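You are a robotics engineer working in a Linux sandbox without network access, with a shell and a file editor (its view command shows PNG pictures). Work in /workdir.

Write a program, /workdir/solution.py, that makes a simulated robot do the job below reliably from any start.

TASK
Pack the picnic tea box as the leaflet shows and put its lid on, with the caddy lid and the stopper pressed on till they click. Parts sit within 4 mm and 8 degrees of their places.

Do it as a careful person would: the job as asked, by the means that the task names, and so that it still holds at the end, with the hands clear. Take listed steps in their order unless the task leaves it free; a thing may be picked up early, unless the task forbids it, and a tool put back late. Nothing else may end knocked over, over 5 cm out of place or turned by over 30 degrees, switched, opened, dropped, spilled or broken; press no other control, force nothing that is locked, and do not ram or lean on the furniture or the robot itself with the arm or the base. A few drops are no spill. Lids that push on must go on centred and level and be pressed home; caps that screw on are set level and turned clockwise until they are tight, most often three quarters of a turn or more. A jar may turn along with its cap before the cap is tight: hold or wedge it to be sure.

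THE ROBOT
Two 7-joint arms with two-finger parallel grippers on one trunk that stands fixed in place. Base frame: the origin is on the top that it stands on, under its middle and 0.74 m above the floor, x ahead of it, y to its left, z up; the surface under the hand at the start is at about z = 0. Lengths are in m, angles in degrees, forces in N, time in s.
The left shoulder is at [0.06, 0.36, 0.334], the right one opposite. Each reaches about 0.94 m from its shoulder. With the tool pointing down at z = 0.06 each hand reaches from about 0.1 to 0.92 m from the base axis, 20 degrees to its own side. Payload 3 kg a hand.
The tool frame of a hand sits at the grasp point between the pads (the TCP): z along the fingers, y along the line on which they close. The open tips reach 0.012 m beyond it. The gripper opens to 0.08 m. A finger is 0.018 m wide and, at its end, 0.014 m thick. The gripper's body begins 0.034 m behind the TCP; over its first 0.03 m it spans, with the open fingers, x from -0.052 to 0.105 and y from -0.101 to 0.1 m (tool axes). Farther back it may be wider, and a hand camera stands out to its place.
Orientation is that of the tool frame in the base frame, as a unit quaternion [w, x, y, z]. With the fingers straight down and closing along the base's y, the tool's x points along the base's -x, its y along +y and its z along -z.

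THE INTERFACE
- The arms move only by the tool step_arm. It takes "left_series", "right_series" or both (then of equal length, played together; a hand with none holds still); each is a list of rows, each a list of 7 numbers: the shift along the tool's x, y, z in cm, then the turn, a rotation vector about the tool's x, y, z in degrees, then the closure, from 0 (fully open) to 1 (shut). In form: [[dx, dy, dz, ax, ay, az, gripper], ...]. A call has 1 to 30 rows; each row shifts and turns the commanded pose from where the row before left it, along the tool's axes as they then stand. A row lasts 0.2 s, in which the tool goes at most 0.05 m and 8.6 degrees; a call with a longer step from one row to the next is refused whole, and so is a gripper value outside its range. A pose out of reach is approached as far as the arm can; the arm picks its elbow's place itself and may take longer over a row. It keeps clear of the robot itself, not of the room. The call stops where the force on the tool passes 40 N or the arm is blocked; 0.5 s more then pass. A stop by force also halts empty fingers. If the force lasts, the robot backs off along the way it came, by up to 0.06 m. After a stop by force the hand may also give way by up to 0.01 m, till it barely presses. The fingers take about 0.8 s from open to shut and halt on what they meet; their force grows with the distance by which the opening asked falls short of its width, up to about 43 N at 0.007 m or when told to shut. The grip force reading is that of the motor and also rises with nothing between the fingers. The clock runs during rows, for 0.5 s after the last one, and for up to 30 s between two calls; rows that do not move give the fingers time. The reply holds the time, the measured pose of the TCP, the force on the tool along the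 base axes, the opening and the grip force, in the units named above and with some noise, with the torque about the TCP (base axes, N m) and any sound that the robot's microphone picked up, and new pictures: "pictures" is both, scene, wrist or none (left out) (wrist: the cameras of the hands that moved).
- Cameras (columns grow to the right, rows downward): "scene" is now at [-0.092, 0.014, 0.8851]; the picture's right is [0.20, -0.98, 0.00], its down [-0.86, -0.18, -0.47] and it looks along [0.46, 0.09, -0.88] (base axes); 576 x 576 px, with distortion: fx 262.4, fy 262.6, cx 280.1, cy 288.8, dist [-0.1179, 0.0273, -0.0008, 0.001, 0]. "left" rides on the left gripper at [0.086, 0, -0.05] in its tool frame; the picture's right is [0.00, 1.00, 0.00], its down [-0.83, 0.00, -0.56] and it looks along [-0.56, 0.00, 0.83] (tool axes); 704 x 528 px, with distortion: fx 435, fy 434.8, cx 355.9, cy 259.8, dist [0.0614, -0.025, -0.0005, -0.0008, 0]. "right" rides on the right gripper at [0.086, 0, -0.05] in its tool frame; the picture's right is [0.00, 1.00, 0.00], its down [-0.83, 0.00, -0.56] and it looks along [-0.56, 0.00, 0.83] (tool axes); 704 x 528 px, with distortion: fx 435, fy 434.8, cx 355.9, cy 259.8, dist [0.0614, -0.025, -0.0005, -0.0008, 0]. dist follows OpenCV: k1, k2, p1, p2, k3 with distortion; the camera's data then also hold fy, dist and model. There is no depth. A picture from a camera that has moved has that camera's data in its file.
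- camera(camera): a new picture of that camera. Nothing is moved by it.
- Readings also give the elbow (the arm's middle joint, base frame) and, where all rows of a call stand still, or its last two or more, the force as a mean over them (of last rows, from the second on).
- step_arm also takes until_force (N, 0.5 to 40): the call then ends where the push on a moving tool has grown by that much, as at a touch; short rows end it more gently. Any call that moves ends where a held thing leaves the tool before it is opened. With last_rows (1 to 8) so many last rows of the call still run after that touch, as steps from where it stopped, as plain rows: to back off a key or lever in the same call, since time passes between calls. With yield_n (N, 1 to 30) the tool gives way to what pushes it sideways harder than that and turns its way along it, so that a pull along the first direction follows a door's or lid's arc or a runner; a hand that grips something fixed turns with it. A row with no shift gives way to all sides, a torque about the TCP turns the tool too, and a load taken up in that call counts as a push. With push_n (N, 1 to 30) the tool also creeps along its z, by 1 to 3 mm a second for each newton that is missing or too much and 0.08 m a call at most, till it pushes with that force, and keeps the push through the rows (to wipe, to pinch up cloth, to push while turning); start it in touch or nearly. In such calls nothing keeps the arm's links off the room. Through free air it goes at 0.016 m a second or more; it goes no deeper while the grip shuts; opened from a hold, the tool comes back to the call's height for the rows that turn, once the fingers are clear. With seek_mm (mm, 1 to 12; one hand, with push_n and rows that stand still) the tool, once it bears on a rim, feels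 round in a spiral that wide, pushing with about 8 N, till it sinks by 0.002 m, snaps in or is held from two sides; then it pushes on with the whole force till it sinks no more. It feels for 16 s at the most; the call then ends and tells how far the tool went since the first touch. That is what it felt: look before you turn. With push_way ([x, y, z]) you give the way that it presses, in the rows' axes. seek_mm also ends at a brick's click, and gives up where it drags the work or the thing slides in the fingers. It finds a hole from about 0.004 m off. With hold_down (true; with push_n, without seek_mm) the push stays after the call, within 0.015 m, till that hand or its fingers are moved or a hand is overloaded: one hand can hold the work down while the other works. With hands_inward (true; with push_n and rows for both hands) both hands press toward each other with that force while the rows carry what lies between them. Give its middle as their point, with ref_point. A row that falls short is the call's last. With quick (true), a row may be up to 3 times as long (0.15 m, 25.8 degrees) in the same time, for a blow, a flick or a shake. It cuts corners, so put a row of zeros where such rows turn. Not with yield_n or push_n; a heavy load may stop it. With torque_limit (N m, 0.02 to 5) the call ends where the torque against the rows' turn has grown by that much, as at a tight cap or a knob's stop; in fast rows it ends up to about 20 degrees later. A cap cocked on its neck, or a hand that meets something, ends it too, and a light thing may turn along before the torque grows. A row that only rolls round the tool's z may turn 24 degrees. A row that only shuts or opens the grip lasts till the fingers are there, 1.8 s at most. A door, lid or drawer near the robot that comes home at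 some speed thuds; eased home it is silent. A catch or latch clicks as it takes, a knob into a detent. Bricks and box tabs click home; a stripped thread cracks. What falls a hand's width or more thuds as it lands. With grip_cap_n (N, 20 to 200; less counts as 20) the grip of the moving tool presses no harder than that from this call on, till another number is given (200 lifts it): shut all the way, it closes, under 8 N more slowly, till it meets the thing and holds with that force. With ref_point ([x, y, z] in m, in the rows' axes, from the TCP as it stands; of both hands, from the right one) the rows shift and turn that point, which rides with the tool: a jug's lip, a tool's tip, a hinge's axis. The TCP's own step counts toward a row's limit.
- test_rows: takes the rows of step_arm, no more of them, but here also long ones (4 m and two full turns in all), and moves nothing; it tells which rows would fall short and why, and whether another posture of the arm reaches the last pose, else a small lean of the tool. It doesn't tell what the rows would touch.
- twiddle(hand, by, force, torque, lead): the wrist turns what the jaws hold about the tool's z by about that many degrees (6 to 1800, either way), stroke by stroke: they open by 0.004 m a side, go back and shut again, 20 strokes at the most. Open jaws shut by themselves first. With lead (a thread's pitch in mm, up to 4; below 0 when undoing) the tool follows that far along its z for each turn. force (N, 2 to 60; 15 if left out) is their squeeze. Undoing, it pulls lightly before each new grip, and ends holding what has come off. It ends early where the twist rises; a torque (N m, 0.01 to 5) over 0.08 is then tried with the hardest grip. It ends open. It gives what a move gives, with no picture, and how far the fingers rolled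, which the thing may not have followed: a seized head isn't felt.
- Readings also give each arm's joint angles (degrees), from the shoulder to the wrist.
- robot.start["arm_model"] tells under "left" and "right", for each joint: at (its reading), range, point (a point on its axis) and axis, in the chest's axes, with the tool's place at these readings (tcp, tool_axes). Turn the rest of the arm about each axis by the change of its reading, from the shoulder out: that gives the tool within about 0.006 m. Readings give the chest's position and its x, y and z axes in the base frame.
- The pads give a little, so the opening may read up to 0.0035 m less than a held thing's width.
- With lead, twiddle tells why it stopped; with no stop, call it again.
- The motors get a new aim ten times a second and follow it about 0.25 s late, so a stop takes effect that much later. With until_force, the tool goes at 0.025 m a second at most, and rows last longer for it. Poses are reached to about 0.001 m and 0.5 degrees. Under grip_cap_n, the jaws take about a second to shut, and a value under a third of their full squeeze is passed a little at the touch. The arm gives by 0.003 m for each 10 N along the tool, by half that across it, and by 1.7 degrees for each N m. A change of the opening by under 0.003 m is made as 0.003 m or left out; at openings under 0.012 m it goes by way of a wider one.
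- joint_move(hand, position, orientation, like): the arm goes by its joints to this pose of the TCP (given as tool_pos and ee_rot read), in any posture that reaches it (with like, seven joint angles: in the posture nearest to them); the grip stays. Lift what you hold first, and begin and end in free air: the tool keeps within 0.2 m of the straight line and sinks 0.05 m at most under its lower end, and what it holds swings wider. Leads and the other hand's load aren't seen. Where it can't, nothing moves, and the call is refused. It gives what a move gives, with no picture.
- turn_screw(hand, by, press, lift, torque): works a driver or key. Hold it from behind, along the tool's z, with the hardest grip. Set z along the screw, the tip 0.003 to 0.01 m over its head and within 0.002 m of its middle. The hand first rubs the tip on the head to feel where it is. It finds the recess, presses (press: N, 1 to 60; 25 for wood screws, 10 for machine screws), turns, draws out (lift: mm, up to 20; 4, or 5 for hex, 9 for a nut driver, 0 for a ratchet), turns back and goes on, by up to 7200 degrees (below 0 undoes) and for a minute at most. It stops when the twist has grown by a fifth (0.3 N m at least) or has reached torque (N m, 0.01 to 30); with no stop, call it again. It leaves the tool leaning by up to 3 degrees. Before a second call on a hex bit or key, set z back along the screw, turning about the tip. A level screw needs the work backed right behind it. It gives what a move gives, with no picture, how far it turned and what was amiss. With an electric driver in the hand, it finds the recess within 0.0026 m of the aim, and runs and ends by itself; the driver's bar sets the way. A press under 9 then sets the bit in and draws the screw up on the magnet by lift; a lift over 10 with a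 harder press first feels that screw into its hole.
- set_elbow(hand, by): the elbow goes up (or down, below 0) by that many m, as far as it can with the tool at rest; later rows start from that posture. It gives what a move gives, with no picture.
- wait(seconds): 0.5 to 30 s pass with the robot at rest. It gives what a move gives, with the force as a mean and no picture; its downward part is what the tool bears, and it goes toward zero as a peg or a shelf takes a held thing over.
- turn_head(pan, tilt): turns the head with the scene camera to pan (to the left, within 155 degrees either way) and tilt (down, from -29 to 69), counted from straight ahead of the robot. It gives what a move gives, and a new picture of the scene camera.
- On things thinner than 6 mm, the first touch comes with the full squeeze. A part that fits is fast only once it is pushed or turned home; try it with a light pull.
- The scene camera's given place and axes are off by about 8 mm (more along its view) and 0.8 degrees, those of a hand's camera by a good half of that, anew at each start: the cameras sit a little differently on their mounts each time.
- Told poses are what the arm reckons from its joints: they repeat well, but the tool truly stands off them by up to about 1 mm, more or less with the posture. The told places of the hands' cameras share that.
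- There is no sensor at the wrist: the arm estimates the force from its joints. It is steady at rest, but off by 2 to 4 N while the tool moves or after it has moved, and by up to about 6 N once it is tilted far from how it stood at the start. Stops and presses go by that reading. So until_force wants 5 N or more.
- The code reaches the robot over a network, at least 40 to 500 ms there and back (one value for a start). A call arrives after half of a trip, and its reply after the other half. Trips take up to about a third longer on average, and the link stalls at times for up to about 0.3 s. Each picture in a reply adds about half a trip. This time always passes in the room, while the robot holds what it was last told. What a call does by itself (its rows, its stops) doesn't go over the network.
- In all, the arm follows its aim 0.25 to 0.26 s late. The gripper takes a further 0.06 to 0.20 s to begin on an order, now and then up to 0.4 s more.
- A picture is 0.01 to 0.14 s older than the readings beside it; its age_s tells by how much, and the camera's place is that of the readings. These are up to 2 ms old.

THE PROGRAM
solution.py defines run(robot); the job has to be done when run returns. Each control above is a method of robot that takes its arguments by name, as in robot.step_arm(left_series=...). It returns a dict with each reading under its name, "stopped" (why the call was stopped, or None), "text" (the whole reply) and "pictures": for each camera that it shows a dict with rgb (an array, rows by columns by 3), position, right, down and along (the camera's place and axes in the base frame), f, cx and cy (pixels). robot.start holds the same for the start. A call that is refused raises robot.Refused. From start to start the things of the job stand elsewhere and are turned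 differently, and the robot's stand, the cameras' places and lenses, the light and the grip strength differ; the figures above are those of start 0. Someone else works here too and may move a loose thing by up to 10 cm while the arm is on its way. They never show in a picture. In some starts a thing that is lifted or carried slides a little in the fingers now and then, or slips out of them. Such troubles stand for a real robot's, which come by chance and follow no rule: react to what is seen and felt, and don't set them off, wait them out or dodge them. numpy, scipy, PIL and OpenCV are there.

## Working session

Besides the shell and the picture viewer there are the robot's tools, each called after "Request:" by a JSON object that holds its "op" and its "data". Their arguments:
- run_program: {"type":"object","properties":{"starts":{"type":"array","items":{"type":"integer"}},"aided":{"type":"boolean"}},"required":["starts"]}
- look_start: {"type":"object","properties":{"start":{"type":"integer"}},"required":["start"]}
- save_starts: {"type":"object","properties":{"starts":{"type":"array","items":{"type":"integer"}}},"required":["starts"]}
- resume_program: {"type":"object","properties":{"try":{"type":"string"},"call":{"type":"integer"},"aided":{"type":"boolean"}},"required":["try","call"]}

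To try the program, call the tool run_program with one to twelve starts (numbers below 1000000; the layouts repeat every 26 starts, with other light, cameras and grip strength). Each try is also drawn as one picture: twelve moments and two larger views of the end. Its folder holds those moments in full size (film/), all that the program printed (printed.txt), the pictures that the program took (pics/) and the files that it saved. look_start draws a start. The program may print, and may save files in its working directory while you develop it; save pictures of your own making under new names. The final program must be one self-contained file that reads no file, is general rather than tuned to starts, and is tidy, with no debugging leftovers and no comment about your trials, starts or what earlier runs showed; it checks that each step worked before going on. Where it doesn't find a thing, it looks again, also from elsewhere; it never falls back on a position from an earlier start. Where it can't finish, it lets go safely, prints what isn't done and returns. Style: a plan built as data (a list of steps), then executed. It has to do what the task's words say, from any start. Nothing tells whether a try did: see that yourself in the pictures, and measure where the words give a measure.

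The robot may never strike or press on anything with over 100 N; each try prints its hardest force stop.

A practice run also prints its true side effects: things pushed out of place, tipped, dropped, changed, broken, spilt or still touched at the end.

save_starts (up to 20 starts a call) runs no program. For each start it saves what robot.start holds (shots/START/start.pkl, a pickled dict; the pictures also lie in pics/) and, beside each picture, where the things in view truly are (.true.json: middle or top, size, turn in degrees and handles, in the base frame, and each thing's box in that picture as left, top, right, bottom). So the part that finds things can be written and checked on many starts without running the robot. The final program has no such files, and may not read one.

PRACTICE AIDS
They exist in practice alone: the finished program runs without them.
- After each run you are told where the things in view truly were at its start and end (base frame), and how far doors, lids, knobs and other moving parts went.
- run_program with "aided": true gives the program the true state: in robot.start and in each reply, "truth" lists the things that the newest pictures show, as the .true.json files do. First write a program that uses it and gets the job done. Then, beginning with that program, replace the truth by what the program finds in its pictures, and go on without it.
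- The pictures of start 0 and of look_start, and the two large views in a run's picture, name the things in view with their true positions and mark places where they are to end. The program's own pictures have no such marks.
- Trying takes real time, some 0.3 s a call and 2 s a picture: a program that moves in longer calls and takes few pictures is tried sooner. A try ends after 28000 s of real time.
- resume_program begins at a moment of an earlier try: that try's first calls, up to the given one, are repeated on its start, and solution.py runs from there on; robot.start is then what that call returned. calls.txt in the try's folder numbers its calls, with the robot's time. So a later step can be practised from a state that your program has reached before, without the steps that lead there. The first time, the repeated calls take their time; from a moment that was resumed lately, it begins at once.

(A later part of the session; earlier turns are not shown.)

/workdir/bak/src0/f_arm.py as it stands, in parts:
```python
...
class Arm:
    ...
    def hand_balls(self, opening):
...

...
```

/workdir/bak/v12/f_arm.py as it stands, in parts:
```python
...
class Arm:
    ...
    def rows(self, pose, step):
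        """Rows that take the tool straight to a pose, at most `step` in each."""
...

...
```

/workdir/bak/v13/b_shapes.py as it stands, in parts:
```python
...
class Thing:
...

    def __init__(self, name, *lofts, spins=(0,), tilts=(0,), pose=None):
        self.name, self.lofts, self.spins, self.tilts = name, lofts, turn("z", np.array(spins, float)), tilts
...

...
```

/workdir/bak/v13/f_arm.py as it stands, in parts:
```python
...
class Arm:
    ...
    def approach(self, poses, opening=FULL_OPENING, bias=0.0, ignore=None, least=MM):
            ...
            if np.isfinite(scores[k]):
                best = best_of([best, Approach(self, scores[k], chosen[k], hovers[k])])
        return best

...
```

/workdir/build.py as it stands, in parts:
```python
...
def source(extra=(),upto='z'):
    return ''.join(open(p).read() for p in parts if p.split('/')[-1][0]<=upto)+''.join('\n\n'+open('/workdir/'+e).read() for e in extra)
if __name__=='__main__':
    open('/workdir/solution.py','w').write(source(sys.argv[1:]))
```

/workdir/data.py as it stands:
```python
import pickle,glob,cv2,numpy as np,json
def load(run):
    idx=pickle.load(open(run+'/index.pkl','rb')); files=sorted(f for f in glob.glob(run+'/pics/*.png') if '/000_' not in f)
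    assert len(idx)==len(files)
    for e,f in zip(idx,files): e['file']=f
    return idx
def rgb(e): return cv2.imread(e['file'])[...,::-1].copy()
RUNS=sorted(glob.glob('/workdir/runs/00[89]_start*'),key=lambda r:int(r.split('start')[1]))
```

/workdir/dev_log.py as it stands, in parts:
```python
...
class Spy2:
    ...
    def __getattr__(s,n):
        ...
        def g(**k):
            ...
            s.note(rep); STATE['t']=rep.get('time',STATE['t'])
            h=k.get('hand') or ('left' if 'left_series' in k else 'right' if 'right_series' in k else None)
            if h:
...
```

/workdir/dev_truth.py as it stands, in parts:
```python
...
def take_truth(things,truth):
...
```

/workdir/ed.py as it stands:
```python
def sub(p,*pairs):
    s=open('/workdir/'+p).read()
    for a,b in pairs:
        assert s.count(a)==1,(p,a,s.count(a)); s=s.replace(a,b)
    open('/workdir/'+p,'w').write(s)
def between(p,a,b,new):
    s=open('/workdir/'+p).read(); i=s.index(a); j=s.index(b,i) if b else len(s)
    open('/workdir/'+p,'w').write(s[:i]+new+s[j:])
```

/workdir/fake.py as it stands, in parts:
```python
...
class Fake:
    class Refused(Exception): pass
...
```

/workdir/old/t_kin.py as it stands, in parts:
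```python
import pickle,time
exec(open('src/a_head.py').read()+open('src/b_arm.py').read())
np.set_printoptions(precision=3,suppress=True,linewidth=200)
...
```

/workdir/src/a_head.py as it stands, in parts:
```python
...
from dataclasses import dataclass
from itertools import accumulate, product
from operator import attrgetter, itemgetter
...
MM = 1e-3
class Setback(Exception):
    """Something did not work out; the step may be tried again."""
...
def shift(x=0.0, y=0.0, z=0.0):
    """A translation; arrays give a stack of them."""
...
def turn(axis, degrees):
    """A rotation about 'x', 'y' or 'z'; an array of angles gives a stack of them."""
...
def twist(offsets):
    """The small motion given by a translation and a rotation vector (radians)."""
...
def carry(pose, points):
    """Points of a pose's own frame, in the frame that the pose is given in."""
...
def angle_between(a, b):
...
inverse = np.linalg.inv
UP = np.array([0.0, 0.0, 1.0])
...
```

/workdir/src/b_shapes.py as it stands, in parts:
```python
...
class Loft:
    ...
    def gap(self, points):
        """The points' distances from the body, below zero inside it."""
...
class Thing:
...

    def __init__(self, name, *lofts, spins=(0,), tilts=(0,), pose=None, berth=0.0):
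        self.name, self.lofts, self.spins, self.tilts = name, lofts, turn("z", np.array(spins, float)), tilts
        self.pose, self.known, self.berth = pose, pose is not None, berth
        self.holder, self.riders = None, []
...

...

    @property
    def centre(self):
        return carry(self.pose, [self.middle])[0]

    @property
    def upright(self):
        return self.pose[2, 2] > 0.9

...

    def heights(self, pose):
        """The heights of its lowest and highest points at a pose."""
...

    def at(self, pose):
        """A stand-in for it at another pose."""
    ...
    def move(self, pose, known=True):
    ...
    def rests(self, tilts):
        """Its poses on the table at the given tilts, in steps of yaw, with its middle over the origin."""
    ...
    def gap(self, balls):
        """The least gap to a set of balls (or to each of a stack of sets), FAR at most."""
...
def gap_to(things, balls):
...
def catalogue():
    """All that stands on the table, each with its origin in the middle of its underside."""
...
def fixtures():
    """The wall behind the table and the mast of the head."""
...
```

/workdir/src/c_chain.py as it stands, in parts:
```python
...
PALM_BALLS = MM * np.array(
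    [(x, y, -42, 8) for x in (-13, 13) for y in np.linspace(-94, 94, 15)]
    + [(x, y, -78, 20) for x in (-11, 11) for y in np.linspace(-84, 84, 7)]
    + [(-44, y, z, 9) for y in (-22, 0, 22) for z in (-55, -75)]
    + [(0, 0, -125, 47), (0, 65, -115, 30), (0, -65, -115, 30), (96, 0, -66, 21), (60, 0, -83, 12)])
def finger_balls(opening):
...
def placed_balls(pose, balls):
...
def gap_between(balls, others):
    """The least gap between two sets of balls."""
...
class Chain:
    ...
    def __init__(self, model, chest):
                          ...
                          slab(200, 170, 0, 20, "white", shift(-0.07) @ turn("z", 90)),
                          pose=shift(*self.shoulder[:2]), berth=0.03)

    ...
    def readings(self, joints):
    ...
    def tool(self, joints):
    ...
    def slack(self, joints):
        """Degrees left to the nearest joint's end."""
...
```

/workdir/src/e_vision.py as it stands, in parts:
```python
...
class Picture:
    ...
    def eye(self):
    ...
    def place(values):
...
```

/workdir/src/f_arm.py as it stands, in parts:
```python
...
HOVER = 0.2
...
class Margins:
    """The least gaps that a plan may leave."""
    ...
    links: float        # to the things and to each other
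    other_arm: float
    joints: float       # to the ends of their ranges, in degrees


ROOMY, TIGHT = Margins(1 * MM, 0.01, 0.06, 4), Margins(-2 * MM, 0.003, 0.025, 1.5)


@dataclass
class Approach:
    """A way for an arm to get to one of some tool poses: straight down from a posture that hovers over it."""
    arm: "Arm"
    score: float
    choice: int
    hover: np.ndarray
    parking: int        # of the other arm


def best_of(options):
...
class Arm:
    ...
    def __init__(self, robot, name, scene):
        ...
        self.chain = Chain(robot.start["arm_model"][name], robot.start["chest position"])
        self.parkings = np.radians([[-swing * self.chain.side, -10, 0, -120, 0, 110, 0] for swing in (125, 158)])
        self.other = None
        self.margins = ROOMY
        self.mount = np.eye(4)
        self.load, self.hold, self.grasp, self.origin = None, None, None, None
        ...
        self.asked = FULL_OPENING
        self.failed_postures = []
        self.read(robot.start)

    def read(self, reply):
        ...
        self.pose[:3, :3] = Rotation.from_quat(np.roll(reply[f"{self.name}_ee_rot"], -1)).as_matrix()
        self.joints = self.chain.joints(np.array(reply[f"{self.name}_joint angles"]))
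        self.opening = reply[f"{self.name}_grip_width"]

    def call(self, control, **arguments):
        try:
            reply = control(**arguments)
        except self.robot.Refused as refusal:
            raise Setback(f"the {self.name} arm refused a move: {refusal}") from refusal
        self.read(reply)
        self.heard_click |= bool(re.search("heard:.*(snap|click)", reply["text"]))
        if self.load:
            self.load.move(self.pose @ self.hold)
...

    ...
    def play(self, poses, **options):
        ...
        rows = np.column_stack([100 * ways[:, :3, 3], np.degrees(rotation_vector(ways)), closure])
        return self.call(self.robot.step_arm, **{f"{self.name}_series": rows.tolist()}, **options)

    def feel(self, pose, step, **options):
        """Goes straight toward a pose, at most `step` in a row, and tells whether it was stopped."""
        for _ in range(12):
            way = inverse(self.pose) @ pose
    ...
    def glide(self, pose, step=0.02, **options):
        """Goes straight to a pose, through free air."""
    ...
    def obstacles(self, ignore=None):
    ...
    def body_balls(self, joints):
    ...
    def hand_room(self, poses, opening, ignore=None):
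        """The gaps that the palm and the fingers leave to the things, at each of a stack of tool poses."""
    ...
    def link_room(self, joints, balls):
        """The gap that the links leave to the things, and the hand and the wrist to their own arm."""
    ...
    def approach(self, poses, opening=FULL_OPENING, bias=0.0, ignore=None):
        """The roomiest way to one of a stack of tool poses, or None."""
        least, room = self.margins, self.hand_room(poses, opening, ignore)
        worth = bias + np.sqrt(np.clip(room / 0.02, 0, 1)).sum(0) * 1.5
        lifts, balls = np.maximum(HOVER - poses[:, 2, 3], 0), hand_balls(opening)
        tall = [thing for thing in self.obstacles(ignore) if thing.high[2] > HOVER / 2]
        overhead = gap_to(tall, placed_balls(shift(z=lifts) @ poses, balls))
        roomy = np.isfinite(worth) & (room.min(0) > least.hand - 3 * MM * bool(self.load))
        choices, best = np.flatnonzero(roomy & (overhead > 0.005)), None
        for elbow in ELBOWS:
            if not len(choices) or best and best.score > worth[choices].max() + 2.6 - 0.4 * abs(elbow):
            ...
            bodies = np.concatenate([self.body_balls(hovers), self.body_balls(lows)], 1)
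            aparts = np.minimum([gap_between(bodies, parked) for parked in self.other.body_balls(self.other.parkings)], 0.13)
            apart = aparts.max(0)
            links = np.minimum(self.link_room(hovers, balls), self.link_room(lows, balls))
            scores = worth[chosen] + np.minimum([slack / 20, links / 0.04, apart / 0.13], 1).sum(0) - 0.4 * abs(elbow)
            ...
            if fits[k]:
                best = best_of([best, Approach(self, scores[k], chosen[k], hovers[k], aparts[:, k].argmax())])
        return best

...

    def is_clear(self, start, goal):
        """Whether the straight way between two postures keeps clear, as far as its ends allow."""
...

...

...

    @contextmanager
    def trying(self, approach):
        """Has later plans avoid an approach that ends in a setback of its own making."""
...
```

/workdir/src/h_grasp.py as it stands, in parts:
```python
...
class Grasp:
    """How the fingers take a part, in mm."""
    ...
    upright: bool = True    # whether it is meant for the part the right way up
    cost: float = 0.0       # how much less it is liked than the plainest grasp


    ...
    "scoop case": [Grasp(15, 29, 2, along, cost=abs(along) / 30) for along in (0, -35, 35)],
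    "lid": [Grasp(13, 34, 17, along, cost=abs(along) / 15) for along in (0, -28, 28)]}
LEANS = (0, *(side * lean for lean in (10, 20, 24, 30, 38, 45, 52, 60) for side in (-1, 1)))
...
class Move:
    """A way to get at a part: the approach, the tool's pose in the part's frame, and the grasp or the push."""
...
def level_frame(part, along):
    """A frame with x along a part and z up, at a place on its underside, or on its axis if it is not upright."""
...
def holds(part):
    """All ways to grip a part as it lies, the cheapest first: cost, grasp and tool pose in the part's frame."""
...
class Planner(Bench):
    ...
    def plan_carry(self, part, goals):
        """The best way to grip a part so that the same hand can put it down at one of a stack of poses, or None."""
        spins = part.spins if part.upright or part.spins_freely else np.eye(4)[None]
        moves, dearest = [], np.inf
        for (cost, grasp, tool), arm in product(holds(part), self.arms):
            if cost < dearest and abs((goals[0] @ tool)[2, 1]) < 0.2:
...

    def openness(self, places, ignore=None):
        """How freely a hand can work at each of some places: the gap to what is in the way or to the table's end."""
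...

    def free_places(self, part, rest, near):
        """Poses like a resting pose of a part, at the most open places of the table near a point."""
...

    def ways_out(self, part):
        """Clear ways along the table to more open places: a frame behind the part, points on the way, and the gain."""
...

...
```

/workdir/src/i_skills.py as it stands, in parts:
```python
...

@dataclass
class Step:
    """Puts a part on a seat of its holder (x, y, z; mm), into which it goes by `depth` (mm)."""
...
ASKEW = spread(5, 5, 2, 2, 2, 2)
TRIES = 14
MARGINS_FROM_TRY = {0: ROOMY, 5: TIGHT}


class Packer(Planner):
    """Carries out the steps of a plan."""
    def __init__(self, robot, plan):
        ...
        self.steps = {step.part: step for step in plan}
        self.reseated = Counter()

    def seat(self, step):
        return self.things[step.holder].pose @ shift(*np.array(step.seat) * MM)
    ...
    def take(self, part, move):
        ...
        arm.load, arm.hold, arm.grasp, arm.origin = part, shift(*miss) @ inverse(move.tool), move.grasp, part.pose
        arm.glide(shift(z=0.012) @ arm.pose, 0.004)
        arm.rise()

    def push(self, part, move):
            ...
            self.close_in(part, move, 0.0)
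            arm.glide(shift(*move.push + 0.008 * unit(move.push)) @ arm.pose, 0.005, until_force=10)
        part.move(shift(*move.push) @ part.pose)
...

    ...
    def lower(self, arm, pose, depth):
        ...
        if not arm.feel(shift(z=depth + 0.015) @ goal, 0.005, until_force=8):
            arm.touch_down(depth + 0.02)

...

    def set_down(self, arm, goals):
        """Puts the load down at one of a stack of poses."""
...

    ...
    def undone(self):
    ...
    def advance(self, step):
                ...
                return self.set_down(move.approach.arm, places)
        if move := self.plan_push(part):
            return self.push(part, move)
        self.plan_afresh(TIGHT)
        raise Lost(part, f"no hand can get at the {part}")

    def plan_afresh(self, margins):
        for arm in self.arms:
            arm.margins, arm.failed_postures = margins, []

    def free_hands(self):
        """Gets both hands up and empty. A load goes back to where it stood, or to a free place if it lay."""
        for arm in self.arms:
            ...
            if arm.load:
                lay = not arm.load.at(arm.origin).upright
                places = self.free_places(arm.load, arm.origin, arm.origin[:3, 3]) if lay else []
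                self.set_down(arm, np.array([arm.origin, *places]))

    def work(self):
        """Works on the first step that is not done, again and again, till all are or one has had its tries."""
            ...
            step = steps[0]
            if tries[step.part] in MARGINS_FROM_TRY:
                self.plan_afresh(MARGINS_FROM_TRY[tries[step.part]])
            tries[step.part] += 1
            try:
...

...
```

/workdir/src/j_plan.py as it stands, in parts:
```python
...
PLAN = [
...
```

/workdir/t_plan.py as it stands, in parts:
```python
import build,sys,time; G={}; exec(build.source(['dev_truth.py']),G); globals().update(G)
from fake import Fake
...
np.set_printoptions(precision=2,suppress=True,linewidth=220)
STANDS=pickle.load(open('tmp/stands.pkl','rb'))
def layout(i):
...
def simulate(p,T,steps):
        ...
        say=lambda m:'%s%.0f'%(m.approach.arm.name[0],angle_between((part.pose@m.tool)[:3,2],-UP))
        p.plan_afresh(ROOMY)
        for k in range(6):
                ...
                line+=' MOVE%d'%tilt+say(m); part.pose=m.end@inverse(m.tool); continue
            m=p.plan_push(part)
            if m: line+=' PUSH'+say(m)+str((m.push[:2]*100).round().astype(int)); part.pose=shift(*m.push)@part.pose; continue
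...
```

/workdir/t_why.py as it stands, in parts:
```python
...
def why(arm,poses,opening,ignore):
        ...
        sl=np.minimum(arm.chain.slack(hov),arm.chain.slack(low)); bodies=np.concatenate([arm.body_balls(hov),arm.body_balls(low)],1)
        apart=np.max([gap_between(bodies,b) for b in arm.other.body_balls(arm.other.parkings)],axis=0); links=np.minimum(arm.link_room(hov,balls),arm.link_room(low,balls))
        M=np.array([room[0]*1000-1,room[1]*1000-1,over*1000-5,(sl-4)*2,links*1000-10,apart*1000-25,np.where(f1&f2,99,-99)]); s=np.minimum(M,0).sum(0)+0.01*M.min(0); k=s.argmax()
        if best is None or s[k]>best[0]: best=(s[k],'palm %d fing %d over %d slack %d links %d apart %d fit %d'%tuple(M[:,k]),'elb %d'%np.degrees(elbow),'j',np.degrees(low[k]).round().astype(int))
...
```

```bash
cd /workdir && cat > e1.py <<'EOF'
from ed import *
sub('src/a_head.py',('from itertools import','from heapq import heappop, heappush\nfrom itertools import'))
sub('src/f_arm.py',
('ROOMY, TIGHT = Margins(1 * MM, 0.01, 0.06, 4), Margins(-2 * MM, 0.003, 0.025, 1.5)',
 'ROOMY, TIGHT = Margins(1 * MM, 0.01, 0.075, 4), Margins(-2 * MM, 0.003, 0.03, 1.5)\nLOADED = Margins(-8 * MM, 0.0, 0.02, 1)  # A part is never held quite as it was planned.'),
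('    hover: np.ndarray\n    parking: int        # of the other arm\n','    hover: np.ndarray\n'),
('self.parkings = np.radians([[-swing * self.chain.side, -10, 0, -120, 0, 110, 0] for swing in (125, 158)])',
 'self.parking = np.radians([-152 * self.chain.side, -10, 0, -120, 0, 110, 0])'),
('least, room = self.margins, self.hand_room','least, room = LOADED if self.load else self.margins, self.hand_room'),
('(room.min(0) > least.hand - 3 * MM * bool(self.load))','(room.min(0) > least.hand)'),
('''            aparts = np.minimum([gap_between(bodies, parked) for parked in self.other.body_balls(self.other.parkings)], 0.13)
            apart = aparts.max(0)
''','''            apart = gap_between(bodies, self.other.body_balls(self.other.parking))
'''),
('chosen[k], hovers[k], aparts[:, k].argmax())','chosen[k], hovers[k])'))
between('src/f_arm.py','    def is_clear(self, start, goal):','    @contextmanager','''    def rooms(self, postures):
        """For each of a stack of postures, how far the gaps that matter on the way exceed what is wanted."""
        balls = np.vstack([hand_balls(self.opening), *([self.load.balls(self.hold)] if self.load else [])])
        hand = placed_balls(self.chain.tool(postures), balls)
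        whole = np.concatenate([self.chain.balls(postures), hand], 1)
        return np.column_stack([gap_to(self.obstacles(), hand) - 0.025, self.link_room(postures, balls) - 0.025,
                                gap_between(whole, self.other.body_balls(self.other.joints)) - 0.075,
                                hand[..., 2].min(1) - 0.1])

    def is_clear(self, start, goal, least):
        """Whether the straight way between two postures leaves the least rooms and does not sag."""
        path = np.linspace(start, goal, 3 + int(np.abs(goal - start).max() / 0.04))
        heights = self.chain.tool(path)[:, 2, 3]
        return heights.min() > heights[[0, -1]].min() - 0.04 and (self.rooms(path) > least).all()

    def detours(self, joints):
        """Postures near a given one from which the way may be more open: raised, swung aside or drawn in."""
        raised = self.chain.follow(shift(z=0.12) @ self.chain.tool(joints[None]), joints[None])[0][0]
        drawn_in = np.array([joints[0] + joints[2] * np.cos(joints[1]), -0.17, 0, -2.1, 0, 1.93, joints[6]])
        swung = [posture + swing * np.eye(7)[0] for posture in (joints, raised) for swing in (-0.4, 0.4)]
        return [posture for posture in (raised, drawn_in, *swung) if self.chain.slack(posture) > 1]

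    def route(self, goal):
        """The shortest series of postures that leads to a goal by clear ways, or None."""
        stops = np.array([self.joints, goal, *self.detours(self.joints), *self.detours(goal)])
        least = np.zeros((len(stops), 4))
        least[:2] = np.minimum(self.rooms(stops[:2]) - 4 * MM, 0)  # Its own ends may well be tight.
        queue, reached = [(0.0, [0])], set()
        while queue:
            length, path = heappop(queue)
            leg = path[-2:]
            if leg[-1] in reached or reached and not self.is_clear(*stops[leg], least[leg].min(0)):
                continue
            if leg[-1] == 1:
                return stops[path]
            reached.add(leg[-1])
            for k, stop in enumerate(stops):
                heappush(queue, (length + np.linalg.norm(stop - stops[leg[-1]]) + 0.5, [*path, k]))

    def swing(self, joints):
        """Goes straight to a posture: by the joints, or else, as near the other arm, by moving the tool."""
        pose = self.chain.tool(joints)
        try:
            reply = self.call(self.robot.joint_move, hand=self.name, position=pose[:3, 3].tolist(),
                              orientation=np.roll(Rotation.from_matrix(pose[:3, :3]).as_quat(), 1).tolist(),
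                              like=self.chain.readings(joints).tolist())
        except self.robot.Refused:
            for pose in self.chain.tool(np.linspace(self.joints, joints, 7)[1:]):
                self.glide(pose)
        else:
            if reply["stopped"]:
                raise Setback(f"the {self.name} arm was stopped on its way: {reply['stopped']}")

    def travel(self, goal):
        """Goes to a posture if there is a clear way to it, and tells whether there was."""
        stops = self.route(goal)
        if stops is None:
            return False
        for start, end in zip(stops, stops[1:]):
            legs = 1 + int(np.abs(end - start)[:6].max() / 1.2)
            for joints in np.linspace(start, end, legs + 1)[1:]:
                self.swing(joints)
        return True

    def park(self):
        goal = np.r_[self.parking[:6], self.joints[6]]
        return np.abs(goal - self.joints).max() < 0.15 or self.travel(goal)

    def hover(self, approach):
        """Sends the other arm out of the way and goes to the start of an approach."""
        with self.trying(approach):
            if not ((self.other.park() or self.park() and self.other.park()) and self.travel(approach.hover)):
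                raise Setback(f"the {self.name} arm found no clear way")

''')
sub('src/f_arm.py',('''        try:
            reply = control(**arguments)
        except self.robot.Refused as refusal:
            raise Setback(f"the {self.name} arm refused a move: {refusal}") from refusal
        self.read(reply)
''','''        reply = control(**arguments)
        self.read(reply)
'''),
('''        return self.call(self.robot.step_arm, **{f"{self.name}_series": rows.tolist()}, **options)
''','''        try:
            return self.call(self.robot.step_arm, **{f"{self.name}_series": rows.tolist()}, **options)
        except self.robot.Refused as refusal:
            raise Setback(f"the {self.name} arm refused a move: {refusal}") from refusal
'''))
sub('t_why.py',("np.max([gap_between(bodies,b) for b in arm.other.body_balls(arm.other.parkings)],axis=0)","gap_between(bodies,arm.other.body_balls(arm.other.parking))"),('apart*1000-25','apart*1000-30'))
EOF
python e1.py; OMP_NUM_THREADS=1 python t_why.py caddy-lid:14 & OMP_NUM_THREADS=1 python t_why.py flask:23 > tmp/w.txt; wait; cat tmp/w.txt
```

```text
caddy-lid:14 [ 0.19 -0.29  0.01] -19.0 box [ 0.35 -0.19  0.05] -9.0 leaflet [ 0.59 -0.25  0.  ]
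   l palm -2 fing 9 over 17 slack 79 links 31 apart -1 fit 99 elb 0 j [ -74   45   -7 -109  -30  169   60] lean 19 0.0 0.0
   l palm -5 fing 8 over 16 slack 73 links 37 apart 1 fit 99 elb 0 j [ -72   45  -10 -109  -41  172   72] lean 24 0.0 0.0
   l palm -6 fing 23 over 31 slack 96 links 26 apart 18 fit 99 elb 0 j [-76  47  -2 -98 -15 143 104] lean 9 0.0 0.0
   r palm -14 fing 21 over 29 slack -4 links 19 apart 380 fit 99 elb 35 j [ -21   16   34 -172  -12  147 -163] lean 38 0.0 0.0
   r palm -19 fing 0 over 8 slack 0 links 25 apart 425 fit 99 elb 0 j [  -4   25    3 -162   35  126   -3] lean 59 0.0 0.0
   r palm -21 fing 11 over 19 slack 4 links 0 apart 425 fit 99 elb 0 j [  13   20    2 -164   19  132   -1] lean 52 0.0 0.0
flask:23 [ 0.1  -0.47  0.03] -175.0 box [ 0.44 -0.17  0.05] 103.0 leaflet [ 0.56 -0.35  0.  ]
   l palm 1 fing -3 over 5 slack 2 links 40 apart 89 fit -99 elb 100 j [ -75   85  147  -29 -159   62  159] lean 38 0.0 0.0
   l palm 0 fing -5 over 2 slack 10 links 40 apart 87 fit -99 elb 100 j [ -77   90  138  -29 -153   69  148] lean 29 0.0 0.0
   l palm -1 fing -8 over 0 slack 3 links 12 apart 149 fit -99 elb 100 j [ -68   77  149  -29 -158   63  167] lean 45 0.0 0.0
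   r palm 1 fing -3 over 5 slack 3 links 6 apart 427 fit 99 elb -70 j [  20  -42 -113 -166  -46  108 -142] lean 52 0.0 0.0
   r palm 9 fing -3 over 5 slack 6 links 33 apart 469 fit 99 elb 0 j [ -69   14    0 -164    1  119    0] lean 59 0.0 0.0
   r palm -6 fing -3 over 5 slack 0 links 5 apart 418 fit 99 elb 35 j [-112   10   39 -170   -9  125    8] lean 52 0.0 0.0
```

```bash
cd /workdir && cat > e1.py <<'EOF'
from ed import *
sub('src/b_shapes.py',('tilts=(0,), pose=None, berth=0.0):','tilts=(0,), pose=None):'),('pose, pose is not None, berth','pose, pose is not None, 0.0'))
sub('src/c_chain.py',(', berth=0.03)',')'))
between('src/f_arm.py','    other_arm: float','@dataclass\nclass Approach','''    other_arm: float
    feet: float         # what the robot's own guard adds around the feet of its arms
    joints: float       # to the ends of their ranges, in degrees


# From roomy to tight. The last are for a part in the hand, which is never held quite as it was planned.
MARGINS = [Margins(1 * MM, 0.01, 0.075, 0.032, 4), Margins(-1 * MM, 0.005, 0.045, 0.026, 2),
           Margins(-2 * MM, 0.003, 0.025, 0.018, 1.5), Margins(-8 * MM, 0.0, 0.015, 0.018, 1)]


''')
sub('src/f_arm.py',
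('        self.margins = ROOMY\n',''),
('        self.failed_postures = []\n        self.read(robot.start)\n','''        self.plan_afresh(MARGINS[0])
        self.read(robot.start)

    def plan_afresh(self, margins):
        self.margins, self.chain.foot.berth, self.failed_postures = margins, margins.feet, []
'''),
('LOADED if self.load','MARGINS[-1] if self.load'))
between('src/h_grasp.py','    def ways_out(self, part):',None,'''    def slides(self, thing, height, distances, worth):
        """Clear ways along the table that gain something: a frame behind the thing, points on the way, and the gain."""
        middle = level_frame(thing, 0.0 if thing.upright else thing.middle[2])
        middle[2, 3] = height
        standing = [other for other in self.obstacles(thing) if not other.holder]
        for bearing, distance in product(range(0, 360, 30 if thing.spins_freely else 90), distances):
            frame = middle @ turn("z", bearing)
            way = np.linspace(0, distance, 9)[:, None] * frame[:3, 0]
            gain = worth(way[-1]) - worth(way[0])
            gaps = gap_to(standing, placed_balls(shift(*way.T), thing.balls(thing.pose)))
            if gain > 0.01 and gaps[1:].min() > min(gaps[0], 0.003):
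                behind = carry(inverse(frame) @ thing.pose, thing.points)[:, 0].min() - 0.02
                yield frame @ shift(behind), way, gain - 0.1 * distance

    def plan_push(self, thing, slides):
        """The best way to make one of some slides with the shut fingers, or None."""
        yaws, leans = np.array(list(product(range(0, 360, 90), LEANS))).T
        tools = turn("z", yaws) @ np.array([*map(leaning, leans)])
        moves = []
        for (frame, way, gain), arm in product(slides, self.arms):
            poses = frame @ tools
            room = np.min([arm.hand_room(shift(*stop) @ poses, 0.0, thing) for stop in way], axis=(0, 1))
            start = arm.approach(poses, 0.0, np.where(room > arm.margins.hand + 2 * MM, -np.abs(leans) / 40, -np.inf))
            if start and arm.approach(shift(*way[-1]) @ poses[[start.choice]], 0.0, ignore=thing):
                moves.append(Move(start.score + 50 * gain, start, inverse(thing.pose) @ poses[start.choice], push=way[-1]))
        return best_of(moves)

    def plan_push_out(self, part):
        """A push that takes a part to a more open place."""
        return self.plan_push(part, self.slides(part, 2 * MM, (0.03, 0.06, 0.1, 0.15, 0.2),
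                                                lambda slide: self.openness((part.centre + slide)[None, :2], part)[0]))

    def plan_room_for(self, part):
        """A short push that takes the box away from a part."""
        return self.plan_push(self.box, self.slides(self.box, 0.075, [0.035],
                                                    lambda slide: self.box.gap(np.r_[part.centre - slide, 0.06][None])))
''')
sub('src/i_skills.py',
('TRIES = 14\nMARGINS_FROM_TRY = {0: ROOMY, 5: TIGHT}\n','TRIES = 15  # for each step; the margins get tighter after every five\n'),
('        self.reseated = Counter()\n','        self.reseated = Counter()\n        self.tightness, self.box_pushed = 0, False\n'),
('0.005, until_force=10)','0.005, until_force=12)'),
('''        if move := self.plan_push(part):
            return self.push(part, move)
        self.plan_afresh(TIGHT)
''','''        if move := self.plan_push_out(part):
            return self.push(part, move)
        if self.tightness and not self.box_pushed and (move := self.plan_room_for(part)):
            self.push(self.box, move)
            self.box_pushed = True
            return self.plan_afresh(0)
        self.plan_afresh(self.tightness + 1)
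'''),
('''    def plan_afresh(self, margins):
        for arm in self.arms:
            arm.margins, arm.failed_postures = margins, []
''','''    def plan_afresh(self, tightness):
        self.tightness = min(tightness, len(MARGINS) - 2)
        for arm in self.arms:
            arm.plan_afresh(MARGINS[self.tightness])
'''),
('''            if tries[step.part] in MARGINS_FROM_TRY:
                self.plan_afresh(MARGINS_FROM_TRY[tries[step.part]])
''','''            if tries[step.part] % 5 == 0:
                self.plan_afresh(tries[step.part] and self.tightness + 1)
'''))
EOF
python e1.py
cat > t_sim.py <<'EOF'
"""kinematic dry run of the whole program: t_sim.py [v] [slip=p] layout[:seed] ..."""
import build,sys,time,traceback; G={}; exec(build.source(['dev_truth.py']),G); globals().update(G)
from fake import Fake
from data import *
np.set_printoptions(precision=2,suppress=True,linewidth=220)
STANDS=pickle.load(open('tmp/stands.pkl','rb')); W={}; OUT=[]
def say(*a): OUT.append(' '.join(map(str,a)))
class Sim(Fake):
    def __init__(s,i): super().__init__(i,G); s.q={h:s.ch[h].joints(np.array(s.start[h+'_joint angles'])) for h in s.ch}; s.width=0; s.st.update(stopped=None,text=''); s.nj=0; s.worst={}
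    def set(s,h,q): s.q[h]=q; return dict(super().set(h,q),stopped=None)
    def gaps(s,h,Q):
        arm=W[h]; tools=arm.chain.tool(Q); fing=placed_balls(tools,finger_balls(s.st[h+'_grip_width'])); palm=placed_balls(tools,PALM_BALLS); links=arm.chain.balls(Q)
        far=np.concatenate([links[:,23:],palm,fing],1); whole=np.concatenate([links,palm,fing],1)
        feet=[s.ch[k].foot for k in s.ch]
        return dict(other=gap_between(whole,arm.other.body_balls(s.q[arm.other.name])),self=gap_between(far,links[:,:9]),pole=gap_to(FIX,whole[:,9:]),
          foot=np.minimum(gap_to(feet,far[:,:-8])-0.027,gap_to(feet,fing)-0.02),joint=arm.chain.slack(Q)/1000),far
    def watch(s,h,far):
        arm=W[h]
        for t in arm.obstacles():
            if t.name in('foot','mast','pole') or t is W.get('target'): continue
            g=t.gap(far).min()
            if g<-0.0025 and g<s.worst.get(t.name,0)-0.001: s.worst[t.name]=g; say('HIT',t.name,'%.0f'%(g*1000))
    def joint_move(s,hand,position,orientation,like):
        q=s.ch[hand].joints(np.array(like)); g,far=s.gaps(hand,np.linspace(s.q[hand],q,14)[1:]); s.nj+=1
        if g['other'].min()<0.062 or g['self'].min()<0.02 or g['pole'].min()<0.02: say('ref'); raise s.Refused('no way')
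        s.watch(hand,far); rep=s.set(hand,q)
        if W[hand].load and rng.random()<SLIP/6: return s.slip(hand,rep)
        return rep
    def slip(s,h,rep):
        part=W[h].load; p=W['p']
        if p.box.gap(np.r_[part.centre[:2],0.05,0.03][None])<0: return rep
        for _ in range(50):
            pose=shift(*part.centre[:2]+rng.normal(0,0.04,2))@turn('z',rng.uniform(0,360))@part.rests([rng.choice(part.tilts)])[0]
            if gap_to(W[h].obstacles(),part.balls(pose))>0.002 and p.table[0,1]+0.05<pose[1,3]<p.table[1,1]-0.05: W['T'][part.name]=pose; break
        else: return rep
        say('SLIP',part.name,pose[:2,3],'tilt %.0f'%angle_between(pose[:3,2],UP)); s.st[h+'_grip_width']=0.0; s.width=0; return dict(rep,**{h+'_grip_width':0.0})
    def step_arm(s,**k):
        h='left' if 'left_series' in k else 'right'; rows=np.array(k[h+'_series']); ch=s.ch[h]; q=s.q[h]; pose=ch.tool(q); Q=[]; fits=[]
        assert np.linalg.norm(rows[:,:3],axis=1).max()<=5 and np.linalg.norm(rows[:,3:6],axis=1).max()<=8.6 and len(rows)<=30
        s.st[h+'_grip_width']=max(0.08*(1-rows[-1,6]),s.width if rows[-1,6]==1 else 0)
        for r in rows:
            pose=pose@twist(np.r_[r[:3]/100,np.radians(r[3:6])]); qq,f=ch.follow(pose[None],q[None],4); q=qq[0]; Q.append(q); fits.append(f[0])
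        g,far=s.gaps(h,np.array(Q)); bad=dict(other=g['other']<0.02,self=g['self']<0.005,pole=g['pole']<0.0,foot=g['foot']<0,joint=g['joint']<0,fit=~np.array(fits)); B=np.any(list(bad.values()),axis=0)
        if B.any() and np.abs(rows[:,:6]).max()>1e-3:
            n=B.argmax(); say('BLOCK',[k for k in bad if bad[k][n]][0]); return dict(s.set(h,Q[n-1] if n else s.q[h]),stopped='blocked')
        s.watch(h,far); return s.set(h,q)
    def wait(s,seconds): return dict(s.st,stopped=None)
FIX=fixtures()[1:]
class Pic:
    def __init__(s,arm): s.arm=arm
def noisy(pose): return shift(*rng.normal(0,0.001,2))@pose
G['Arm'].picture=lambda arm:Pic(arm)
def fake_find(pictures,thing,*a): return 1.5,noisy(W['T'][thing.name])
def fake_fit(pictures,thing,leeway,*a):
    t=W['T'][thing.name]
    if thing.holder or np.linalg.norm((thing.pose-t)[:3,3])<0.015: thing.pose=shift(*rng.normal(0,0.0005,2))@thing.pose; return 0.9,100
    return 0.1,100
G.update(find=fake_find,find_leaflet=fake_find,fit=fake_fit,support=lambda p,t:(0.9-0.1*(t.pose[:3,0]@W['T'][t.name][:3,0]<0),100),likeness=lambda p,t:0.3,find_table=lambda p:W['table'],print=lambda s:say('<'+str(s)+'>'))
def hook(cls,name,f):
    old=getattr(cls,name); setattr(cls,name,lambda *a,**k:f(old,*a,**k))
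def touch(old,arm,depth): arm.feel(shift(z=-(depth-0.005 if arm.load else 0.012))@arm.pose,0.005)
hook(Arm,'touch_down',touch)
hook(Arm,'press',lambda old,arm,force:force>20 or arm.load.name!='stopper')
hook(Packer,'wipe',lambda old,s,stand:old(s,stand))
def lean(part,m): return '%s%.0f'%(m.approach.arm.name[0],angle_between((part.pose@m.tool)[:3,2],-UP))
def take(old,s,part,m): say(lean(part,m)); W['r'].width=m.grasp.width*MM; W['target']=part; old(s,part,m); W['r'].worst={}
hook(Packer,'take',take)
def push(old,s,part,m): say('PUSH',part.name,lean(part,m),(m.push[:2]*100).round()); W['r'].width=0; W['target']=part; old(s,part,m); W['T'][part.name]=part.pose
hook(Packer,'push',push)
def let_go(old,s,arm,pose): W['T'][arm.load.name]=pose; W['target']=arm.load; W['r'].width=0; old(s,arm,pose)
hook(Packer,'let_go',let_go)
hook(Packer,'set_down',lambda old,s,arm,goals:(say('down'),old(s,arm,goals)))
def advance(old,s,step):
    if W.get('step')!=step.part: say('|'+step.part[:2]+step.part[-1]); W['step']=step.part
    old(s,step)
hook(Packer,'advance',advance)
def dry(i,seed,move=0.0):
    global rng; rng=np.random.default_rng(seed*100+i); OUT.clear(); W.clear()
    r=Sim(i); T=catalogue(); take_truth(T,r.start['truth'])
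    if i<24:
        for e in load(RUNS[i])[:10][::-1]: take_truth(T,e['truth'])
        for n,pose in STANDS[i].items(): T[n].move(pose)
    else:
        for n,pose in EXTRA[i].items():
            if T[n].pose is None: T[n].move(pose)
    y=T['stand'].centre[1]; W.update(table=np.array([[0,y-0.22],[0.74,y+1.02]]),r=r)
    p=Packer(r,PLAN); W.update(p=p,left=p.arms[0],right=p.arms[1])
    for _ in range(MOVES):
        t=T[rng.choice([s.part for s in PLAN])]
        for _ in range(50):
            a=rng.uniform(0,6.28); pose=shift(np.cos(a)*0.08,np.sin(a)*0.08)@t.pose
            if gap_to([o for o in [*T.values(),*fixtures(),*(c.foot for c in r.ch.values())] if o is not t and o.pose is not None],t.balls(pose))>0.012 and W['table'][0,1]+0.05<pose[1,3]<W['table'][1,1]-0.05: t.pose=pose; break
    W['T']={n:t.pose for n,t in T.items()}
    t=time.time()
    try: p.work(); p.stand_clear()
    except Exception: say(traceback.format_exc())
    text=' '.join(OUT)
    for a,b in (('the ',''),(' out of fingers',''),(' arm found no clear way',' no way'),('no hand can get at','unreach'),('ref ref','ref')): text=text.replace(a,b)
    print('%2d:%d'%(i,seed),'FAIL' if p.undone() else 'ok',text[:700],'[%d moves, %.0fs]'%(r.nj,time.time()-t),flush=True)
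    return p
EXTRA={}; SLIP=0; MOVES=0
if __name__=='__main__':
    for a in sys.argv[1:]:
        if '=' in a: exec(a); continue
        i,*seed=map(int,a.split(':')); dry(i,seed[0] if seed else 0)
EOF
(OMP_NUM_THREADS=1 timeout 560 python t_sim.py 14 1 19 > tmp/pa.txt 2>&1 &  OMP_NUM_THREADS=1 timeout 560 python t_sim.py 23 2 21 15 > tmp/pb.txt 2>&1; wait; cat tmp/pa.txt tmp/pb.txt)
```

```text
14:0 ok |bol l2 |cay r10 |cad <unreach caddy lid> PUSH box l0 [1. 3.] <unreach caddy lid> l10 ref |tue r0 |whk r0 |flk r45 <no hand can look at flask> r52 down l10 |str r30 down r0 down r30 BLOCK fit <right hand fell short> r30 BLOCK fit <right hand fell short> r0 down r24 r0 |try l0 |sce r0 |lid r0 [154 moves, 102s]
 1:0 FAIL |bol l2 |cay r0 |cad r0 BLOCK fit <right hand fell short> r0 BLOCK fit <right hand fell short> r10 |tue l0 |whk l0 |flk l0 |str r24 r10 |try r0 |sce r0 |lid PUSH lid r10 [-5. -2.] PUSH lid l30 [-3. -1.] <unreach lid> ref <unreach lid> ref r52 ref BLOCK foot <right hand fell short> ref r52 ref BLOCK foot <right hand fell short> ref r52 ref BLOCK foot <right hand fell short> ref r52 ref BLOCK foot <right hand fell short> <unreach lid> ref <unreach lid> ref <unreach lid> ref <unreach lid> ref <unreach lid> ref <unreach lid> ref <unreach lid> [135 moves, 152s]
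19:0 ok |bol l10 |cay r0 |cad l0 |tue l0 |whk r0 |flk r38 down r0 |str r24 r0 |try r0 |sce r0 |lid r0 [95 moves, 44s]
23:0 ok |bol l2 |cay r0 |cad r24 |tue l0 |whk r0 |flk <unreach flask> r60 down r0 |str r24 r0 |try r0 |sce r0 |lid r0 [95 moves, 45s]
 2:0 ok |bol l2 |cay r0 |cad l0 |tue r0 |whk r0 |flk l0 |str <unreach stopper> l10 HIT leaflet -22 down r24 l0 |try l0 |sce r0 |lid l30 [132 moves, 52s]
21:0 ok |bol r30 down r2 |cay r10 |cad r0 |tue r45 down l10 |whk l0 |flk r10 down r0 down l0 |str r24 r20 |try l0 |sce r0 |lid r0 [111 moves, 60s]
15:0 ok |bol l2 |cay r0 |cad r0 |tue l0 |whk l0 |flk l0 |str l10 down r0 down r24 r0 |try r0 |sce r0 |lid r0 [101 moves, 43s]
```

```bash
cd /workdir && sed -i 's/p.plan_afresh(ROOMY)/p.plan_afresh(0)/; s/p.plan_push(part)/p.plan_push_out(part)/' t_plan.py && OMP_NUM_THREADS=1 python t_why.py lid:1 > tmp/w.txt & cd /workdir; cat > t_tmp.py <<'EOF'
import t_sim; from t_sim import *
old=t_sim.say
def say2(*a):
    old(*a)
    if a[0] in('HIT','BLOCK'):
        print(a,[f.name for f in traceback.extract_stack()[-12:-1] if f.name not in('<lambda>','call')],[(h,np.degrees(q).round(),W['r'].ch[h].tool(q)[:3,3]) for h,q in W['r'].q.items() if abs(q[0])<2.2])
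t_sim.say=say2
dry(2,0); PLAN[3:]=[]; dry(1,0)
EOF
OMP_NUM_THREADS=1 python t_tmp.py; wait; cat tmp/w.txt
```

```text
('HIT', 'leaflet', '-22') ['advance', 'take', 'take', 'close_in', 'glide', 'feel', 'play', 'step_arm', 'watch'] [('left', array([ -31.,    9.,    0., -127.,   -6.,  127.,  153.]), array([0.5 , 0.08, 0.2 ]))]
 2:0 ok |bol l2 |cay r0 |cad l0 |tue r0 |whk r0 |flk l0 |str <unreach stopper> l10 HIT leaflet -22 down r24 l0 |try l0 |sce r0 |lid l30 [132 moves, 50s]
('BLOCK', 'fit') ['advance', 'advance', 'take', 'take', 'close_in', 'glide', 'feel', 'play', 'step_arm'] [('right', array([  15.,  -36.,  -35., -170.,  -29.,  135.,  -97.]), array([ 0.36, -0.43,  0.2 ]))]
('BLOCK', 'fit') ['advance', 'advance', 'take', 'take', 'close_in', 'glide', 'feel', 'play', 'step_arm'] [('right', array([ -42.,  -36.,   35., -170.,   29.,  135., -137.]), array([ 0.36, -0.43,  0.2 ]))]
 1:0 ok |bol l2 |cay r0 |cad r0 BLOCK fit <right hand fell short> r0 BLOCK fit <right hand fell short> r10 [50 moves, 13s]
lid:1 [0.13 0.18 0.02] 24.000000000000004 box [ 0.36 -0.06  0.05] -95.0 leaflet [ 0.58 -0.17  0.  ]
   l palm -4 fing 26 over 12 slack -4 links 15 apart 361 fit 99 elb -35 j [  15   22  -42 -168  -42  141   -9] lean 52 -28 0.0
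   l palm -4 fing 26 over 12 slack -4 links 15 apart 361 fit 99 elb -35 j [  15   22  -42 -168  -42  141   -9] lean 52 28 0.0
   l palm -6 fing 26 over 13 slack -9 links 1 apart 357 fit 99 elb -35 j [  15   18  -47 -171  -48  147   -9] lean 44 -28 0.0
   r palm -4 fing 26 over 12 slack 88 links 40 apart 14 fit 99 elb 0 j [ 69  51   0 -91  34  98  26] lean 52 -28 0.0
   r palm -4 fing 26 over 12 slack 88 links 40 apart 14 fit 99 elb 0 j [ 69  51   0 -91  34  98  26] lean 52 28 0.0
   r palm -6 fing 26 over 13 slack 96 links 40 apart 13 fit 99 elb 0 j [ 70  47   1 -97  32 106  27] lean 44 -28 0.0
```

```bash
cd /workdir && cat > e1.py <<'EOF'
from ed import *
sub('src/f_arm.py',
('''        tall = [thing for thing in self.obstacles(ignore) if thing.high[2] > HOVER / 2]
        overhead = gap_to(tall, placed_balls(shift(z=lifts) @ poses, balls))
        roomy = np.isfinite(worth) & (room.min(0) > least.hand)
        choices, best = np.flatnonzero(roomy & (overhead > 0.005)), None
''','''        tall = [thing for thing in self.obstacles(ignore) if thing.high[2] > HOVER / 2]
        choices, best = np.flatnonzero(np.isfinite(worth) & (room.min(0) > least.hand)), None
        descents = shift(z=np.outer([0.25, 0.5, 0.75, 1], lifts[choices])) @ poses[choices]
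        choices = choices[gap_to(tall, placed_balls(descents, balls)).min(0) > least.hand]
'''))
sub('src/h_grasp.py',
('    cost: float = 0.0  ','    drags: bool = False     # whether the part is drawn in from the side as the fingers close\n    cost: float = 0.0  '),
('''    "lid": [Grasp(13, 34, 17, along, cost=abs(along) / 15) for along in (0, -28, 28)]}''',
'''    "lid": [*(Grasp(13, 34, 17, along, cost=abs(along) / 15) for along in (0, -28, 28)),
            *(Grasp(13, 80, 17, along, 27, drags=True, cost=3 + abs(along) / 15) for along in (0, -25, 25))]}'''),
('''        spins = part.spins if part.upright or part.spins_freely else np.eye(4)[None]
        moves, dearest = [], np.inf
''','''        moves, dearest, spins = [], np.inf, part.upright_spins
'''),
('''    def openness(self''','''    def can_take(self, part):
        return any(arm.approach(part.pose @ part.upright_spins @ tool, grasp.opening * MM, ignore=part)
                   for (_, grasp, tool), arm in product(holds(part), self.arms))

    def openness(self'''))
between('src/h_grasp.py','    def plan_push(self, thing, slides):','    def plan_push_out','''    def plan_push(self, thing, slides, part):
        """The best way to make one of some slides with the shut fingers after which a part can be taken, or None."""
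        yaws, leans = np.array(list(product(range(0, 360, 90), LEANS))).T
        tools = turn("z", yaws) @ np.array([*map(leaning, leans)])
        moves, pose = [], thing.pose
        for (frame, way, gain), arm in product(slides, self.arms):
            poses = frame @ tools
            room = np.min([arm.hand_room(shift(*stop) @ poses, 0.0, thing) for stop in way], axis=(0, 1))
            start = arm.approach(poses, 0.0, np.where(room > arm.margins.hand + 2 * MM, -np.abs(leans) / 40, -np.inf))
            if start and arm.approach(shift(*way[-1]) @ poses[[start.choice]], 0.0, ignore=thing):
                moves.append(Move(start.score + 50 * gain, start, inverse(pose) @ poses[start.choice], push=way[-1]))
        for move in sorted(moves, key=attrgetter("score"), reverse=True)[:8]:
            thing.move(shift(*move.push) @ pose)
            helps = self.can_take(part)
            thing.move(pose)
            if helps:
                return move

''')
between('src/h_grasp.py','    def plan_push_out',None,'''    def plan_push_out(self, part):
        """A push that takes a part to a more open place."""
        def openness(slide):
            return self.openness((part.centre + slide)[None, :2], part)[0]

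        return self.plan_push(part, self.slides(part, 2 * MM, (0.03, 0.06, 0.1, 0.15, 0.2), openness), part)

    def plan_room_for(self, part):
        """A short push that takes the box away from a part."""
        def gap(slide):
            return self.box.gap(np.r_[part.centre - slide, 0.06][None])

        return self.plan_push(self.box, self.slides(self.box, 0.075, [0.035], gap), part)
''')
sub('src/b_shapes.py',('''    def heights(self, pose):''','''    @property
    def upright_spins(self):
        """Those of its spins that turn it about the vertical."""
        return self.spins if self.upright or self.spins_freely else self.spins[:1]

    def heights(self, pose):'''))
sub('src/i_skills.py',
('''        arm.glide(shift(z=0.012) @ arm.pose, 0.004)
''','''        if move.grasp.drags:
            arm.hold[1, 3] = 0
        arm.glide(shift(z=0.012) @ arm.pose, 0.004)
'''),
('''A load goes back to where it stood, or to a free place if it lay."""''','''A load goes back to where it was; if that was the table, a free place will do."""'''),
('''                lay = not arm.load.at(arm.origin).upright
                places = self.free_places(arm.load, arm.origin, arm.origin[:3, 3]) if lay else []
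''','''                on_table = arm.load.heights(arm.origin)[0] < 3 * MM
                places = self.free_places(arm.load, arm.origin, arm.origin[:3, 3]) if on_table else []
'''))
sub('t_sim.py',('q[None],4)','q[None],9)'))
EOF
python e1.py; grep -n "EXTRA" t_sim.py | head -3; python - <<'EOF'
import json,glob
for i in (24,25):
    T={}
    for f in glob.glob(f'/workdir/shots/{i}/pics/*.true.json'):
        for t in json.load(open(f))['things']: T[t['name']]=t['centre']
    print(i,T)
EOF
(OMP_NUM_THREADS=1 timeout 570 python t_sim.py 1 2 3 4 5 6 7 8 9 10 > tmp/pa.txt 2>&1 &  OMP_NUM_THREADS=1 timeout 570 python t_sim.py 0 11 12 13 14 16 17 18 20 22 > tmp/pb.txt 2>&1; wait; cat tmp/pa.txt tmp/pb.txt)
```

```text
84:        for n,pose in EXTRA[i].items():
101:EXTRA={}; SLIP=0; MOVES=0
24 {'picnic tea box': [0.387, 0.159, 0.046], 'picnic tea bowl': [0.166, 0.114, 0.029], 'red tea caddy': [0.267, -0.353, 0.022], 'brown whisk tube': [0.486, -0.129, 0.029], 'picnic whisk': [0.29, -0.241, 0.037], 'blue sweet flask': [0.152, -0.208, 0.028], 'inner tea tray': [0.554, 0.438, 0.019], 'tea scoop case': [0.508, -0.286, 0.008], 'tea box lid': [0.287, 0.449, 0.017], 'red caddy lid': [0.196, -0.06, 0.009], 'straw stopper': [0.386, -0.105, 0.009], 'tea box leaflet': [0.687, 0.031, 0.133]}
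25 {'picnic tea box': [0.467, 0.013, 0.046], 'picnic tea bowl': [0.13, -0.157, 0.029], 'red tea caddy': [0.192, -0.005, 0.022], 'brown whisk tube': [0.291, 0.149, 0.029], 'picnic whisk': [0.268, 0.002, 0.037], 'blue sweet flask': [0.251, -0.344, 0.028], 'inner tea tray': [0.542, 0.357, 0.019], 'tea scoop case': [0.355, -0.145, 0.008], 'tea box lid': [0.224, 0.3, 0.017], 'red caddy lid': [0.293, -0.464, 0.009], 'straw stopper': [0.384, -0.3, 0.009], 'tea box leaflet': [0.667, -0.066, 0.133]}
 1:0 ok |bol l2 |cay r0 |cad r0 |tue l0 |whk l0 |flk l0 |str r24 r10 |try r0 |sce r0 |lid l52 [95 moves, 45s]
 2:0 ok |bol l2 |cay r0 |cad l0 |tue r0 |whk r0 |flk l0 |str <unreach stopper> l20 down r24 l0 |try l0 |sce r0 |lid l30 [130 moves, 59s]
 3:0 ok |bol l2 |cay r0 |cad r45 down l0 |tue l10 |whk l0 |flk l0 |str l0 down r24 r10 |try r0 |sce r30 |lid l45 [107 moves, 64s]
 4:0 ok |bol r2 |cay r0 |cad l0 |tue l10 |whk l0 |flk l10 |str r0 down r24 l0 |try l0 |sce l0 |lid l30 [88 moves, 53s]
 5:0 ok |bol l2 |cay r10 |cad r10 |tue l0 |whk r20 |flk l10 |str r0 down r0 down r24 r0 |try l0 |sce r0 |lid r0 [130 moves, 60s]
 6:0 ok |bol r2 |cay l0 |cad l0 |tue l0 |whk l0 |flk l0 |str r24 l0 |try l0 |sce l20 |lid l38 [85 moves, 45s]
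 7:0 ok |bol l2 |cay r10 |cad r52 down r10 |tue r38 down r0 |whk r0 |flk r0 |str r24 r0 |try l0 |sce r0 |lid l0 [109 moves, 68s]
 8:0 FAIL |bol r2 |cay l10 |cad r0 |tue r0 ref |whk r0 <right no way> r0 <right no way> r0 <right no way> r0 <right no way> r10 <right no way> r0 <right no way> r0 <right no way> r0 <right no way> r0 <right no way> r0 <right no way> r0 <right no way> r0 <right no way> r0 <right no way> r0 <right no way> r0 <right no way> [51 moves, 50s]
 9:0 ok |bol l2 |cay l0 |cad l0 |tue l0 |whk r20 |flk r0 |str r24 r0 |try r0 |sce r10 |lid r0 [78 moves, 36s]
10:0 ok |bol l2 |cay r0 |cad r45 down l0 |tue l0 |whk l10 |flk l0 |str r24 r0 |try r0 |sce r0 |lid r0 [100 moves, 38s]
 0:0 ok |bol r2 |cay l0 |cad r0 |tue r0 |whk r0 |flk l30 <no hand can look at flask> l30 <no hand can look at flask> l30 <no hand can look at flask> l30 <no hand can look at flask> l38 <no hand can look at flask> l10 ref |str r45 down r24 r10 |try l0 |sce PUSH scoop case l10 [-3.  1.] r0 |lid l38 [113 moves, 104s]
11:0 FAIL |bol l2 |cay l0 |cad r0 |tue l0 |whk r24 |flk r0 |str r24 r20 |try r0 |sce r52 ref BLOCK joint <right hand fell short> BLOCK joint <right hand fell short> BLOCK joint <right hand fell short> BLOCK joint <right hand fell short> BLOCK joint <right hand fell short> BLOCK joint <right hand fell short> BLOCK joint <right hand fell short> BLOCK joint <right hand fell short> BLOCK joint <right hand fell short> BLOCK joint <right hand fell short> BLOCK joint <right hand fell short> BLOCK joint <right hand fell short> BLOCK joint <right hand fell short> BLOCK joint <right hand fell short> BLOCK joint <right hand fell short> BLOCK joint BLOCK joint [89 moves, 41s]
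12:0 ok |bol l2 |cay l0 |cad l0 |tue l0 |whk l0 |flk l0 |str r24 l10 |try l0 |sce PUSH scoop case r24 [-3. -9.] r0 |lid r0 [94 moves, 51s]
13:0 ok |bol r38 down r2 |cay r0 |cad r0 |tue l0 |whk l0 |flk r38 down r0 |str r0 down r24 r0 |try r0 |sce r0 |lid r0 [89 moves, 75s]
14:0 ok |bol l2 |cay r10 |cad <unreach caddy lid> PUSH box l0 [1. 3.] <unreach caddy lid> l10 ref |tue r0 |whk r0 |flk r45 <no hand can look at flask> r52 down l10 |str r30 down r0 down r30 r0 |try l0 |sce r0 |lid r0 [144 moves, 108s]
16:0 ok |bol r2 |cay l10 |cad r0 |tue r0 |whk l20 <no hand can look at whisk> l20 <no hand can look at whisk> l24 <no hand can look at whisk> l24 <no hand can look at whisk> l20 <no hand can look at whisk> l10 |flk l0 down r0 down r0 down r0 down r0 down r10 |str l24 r10 |try r0 |sce r10 |lid l45 [128 moves, 109s]
17:0 ok |bol r2 |cay <unreach caddy> ref l20 ref |cad l0 |tue l0 |whk l0 |flk r0 |str r24 l0 |try l0 |sce r0 |lid l38 [103 moves, 61s]
```

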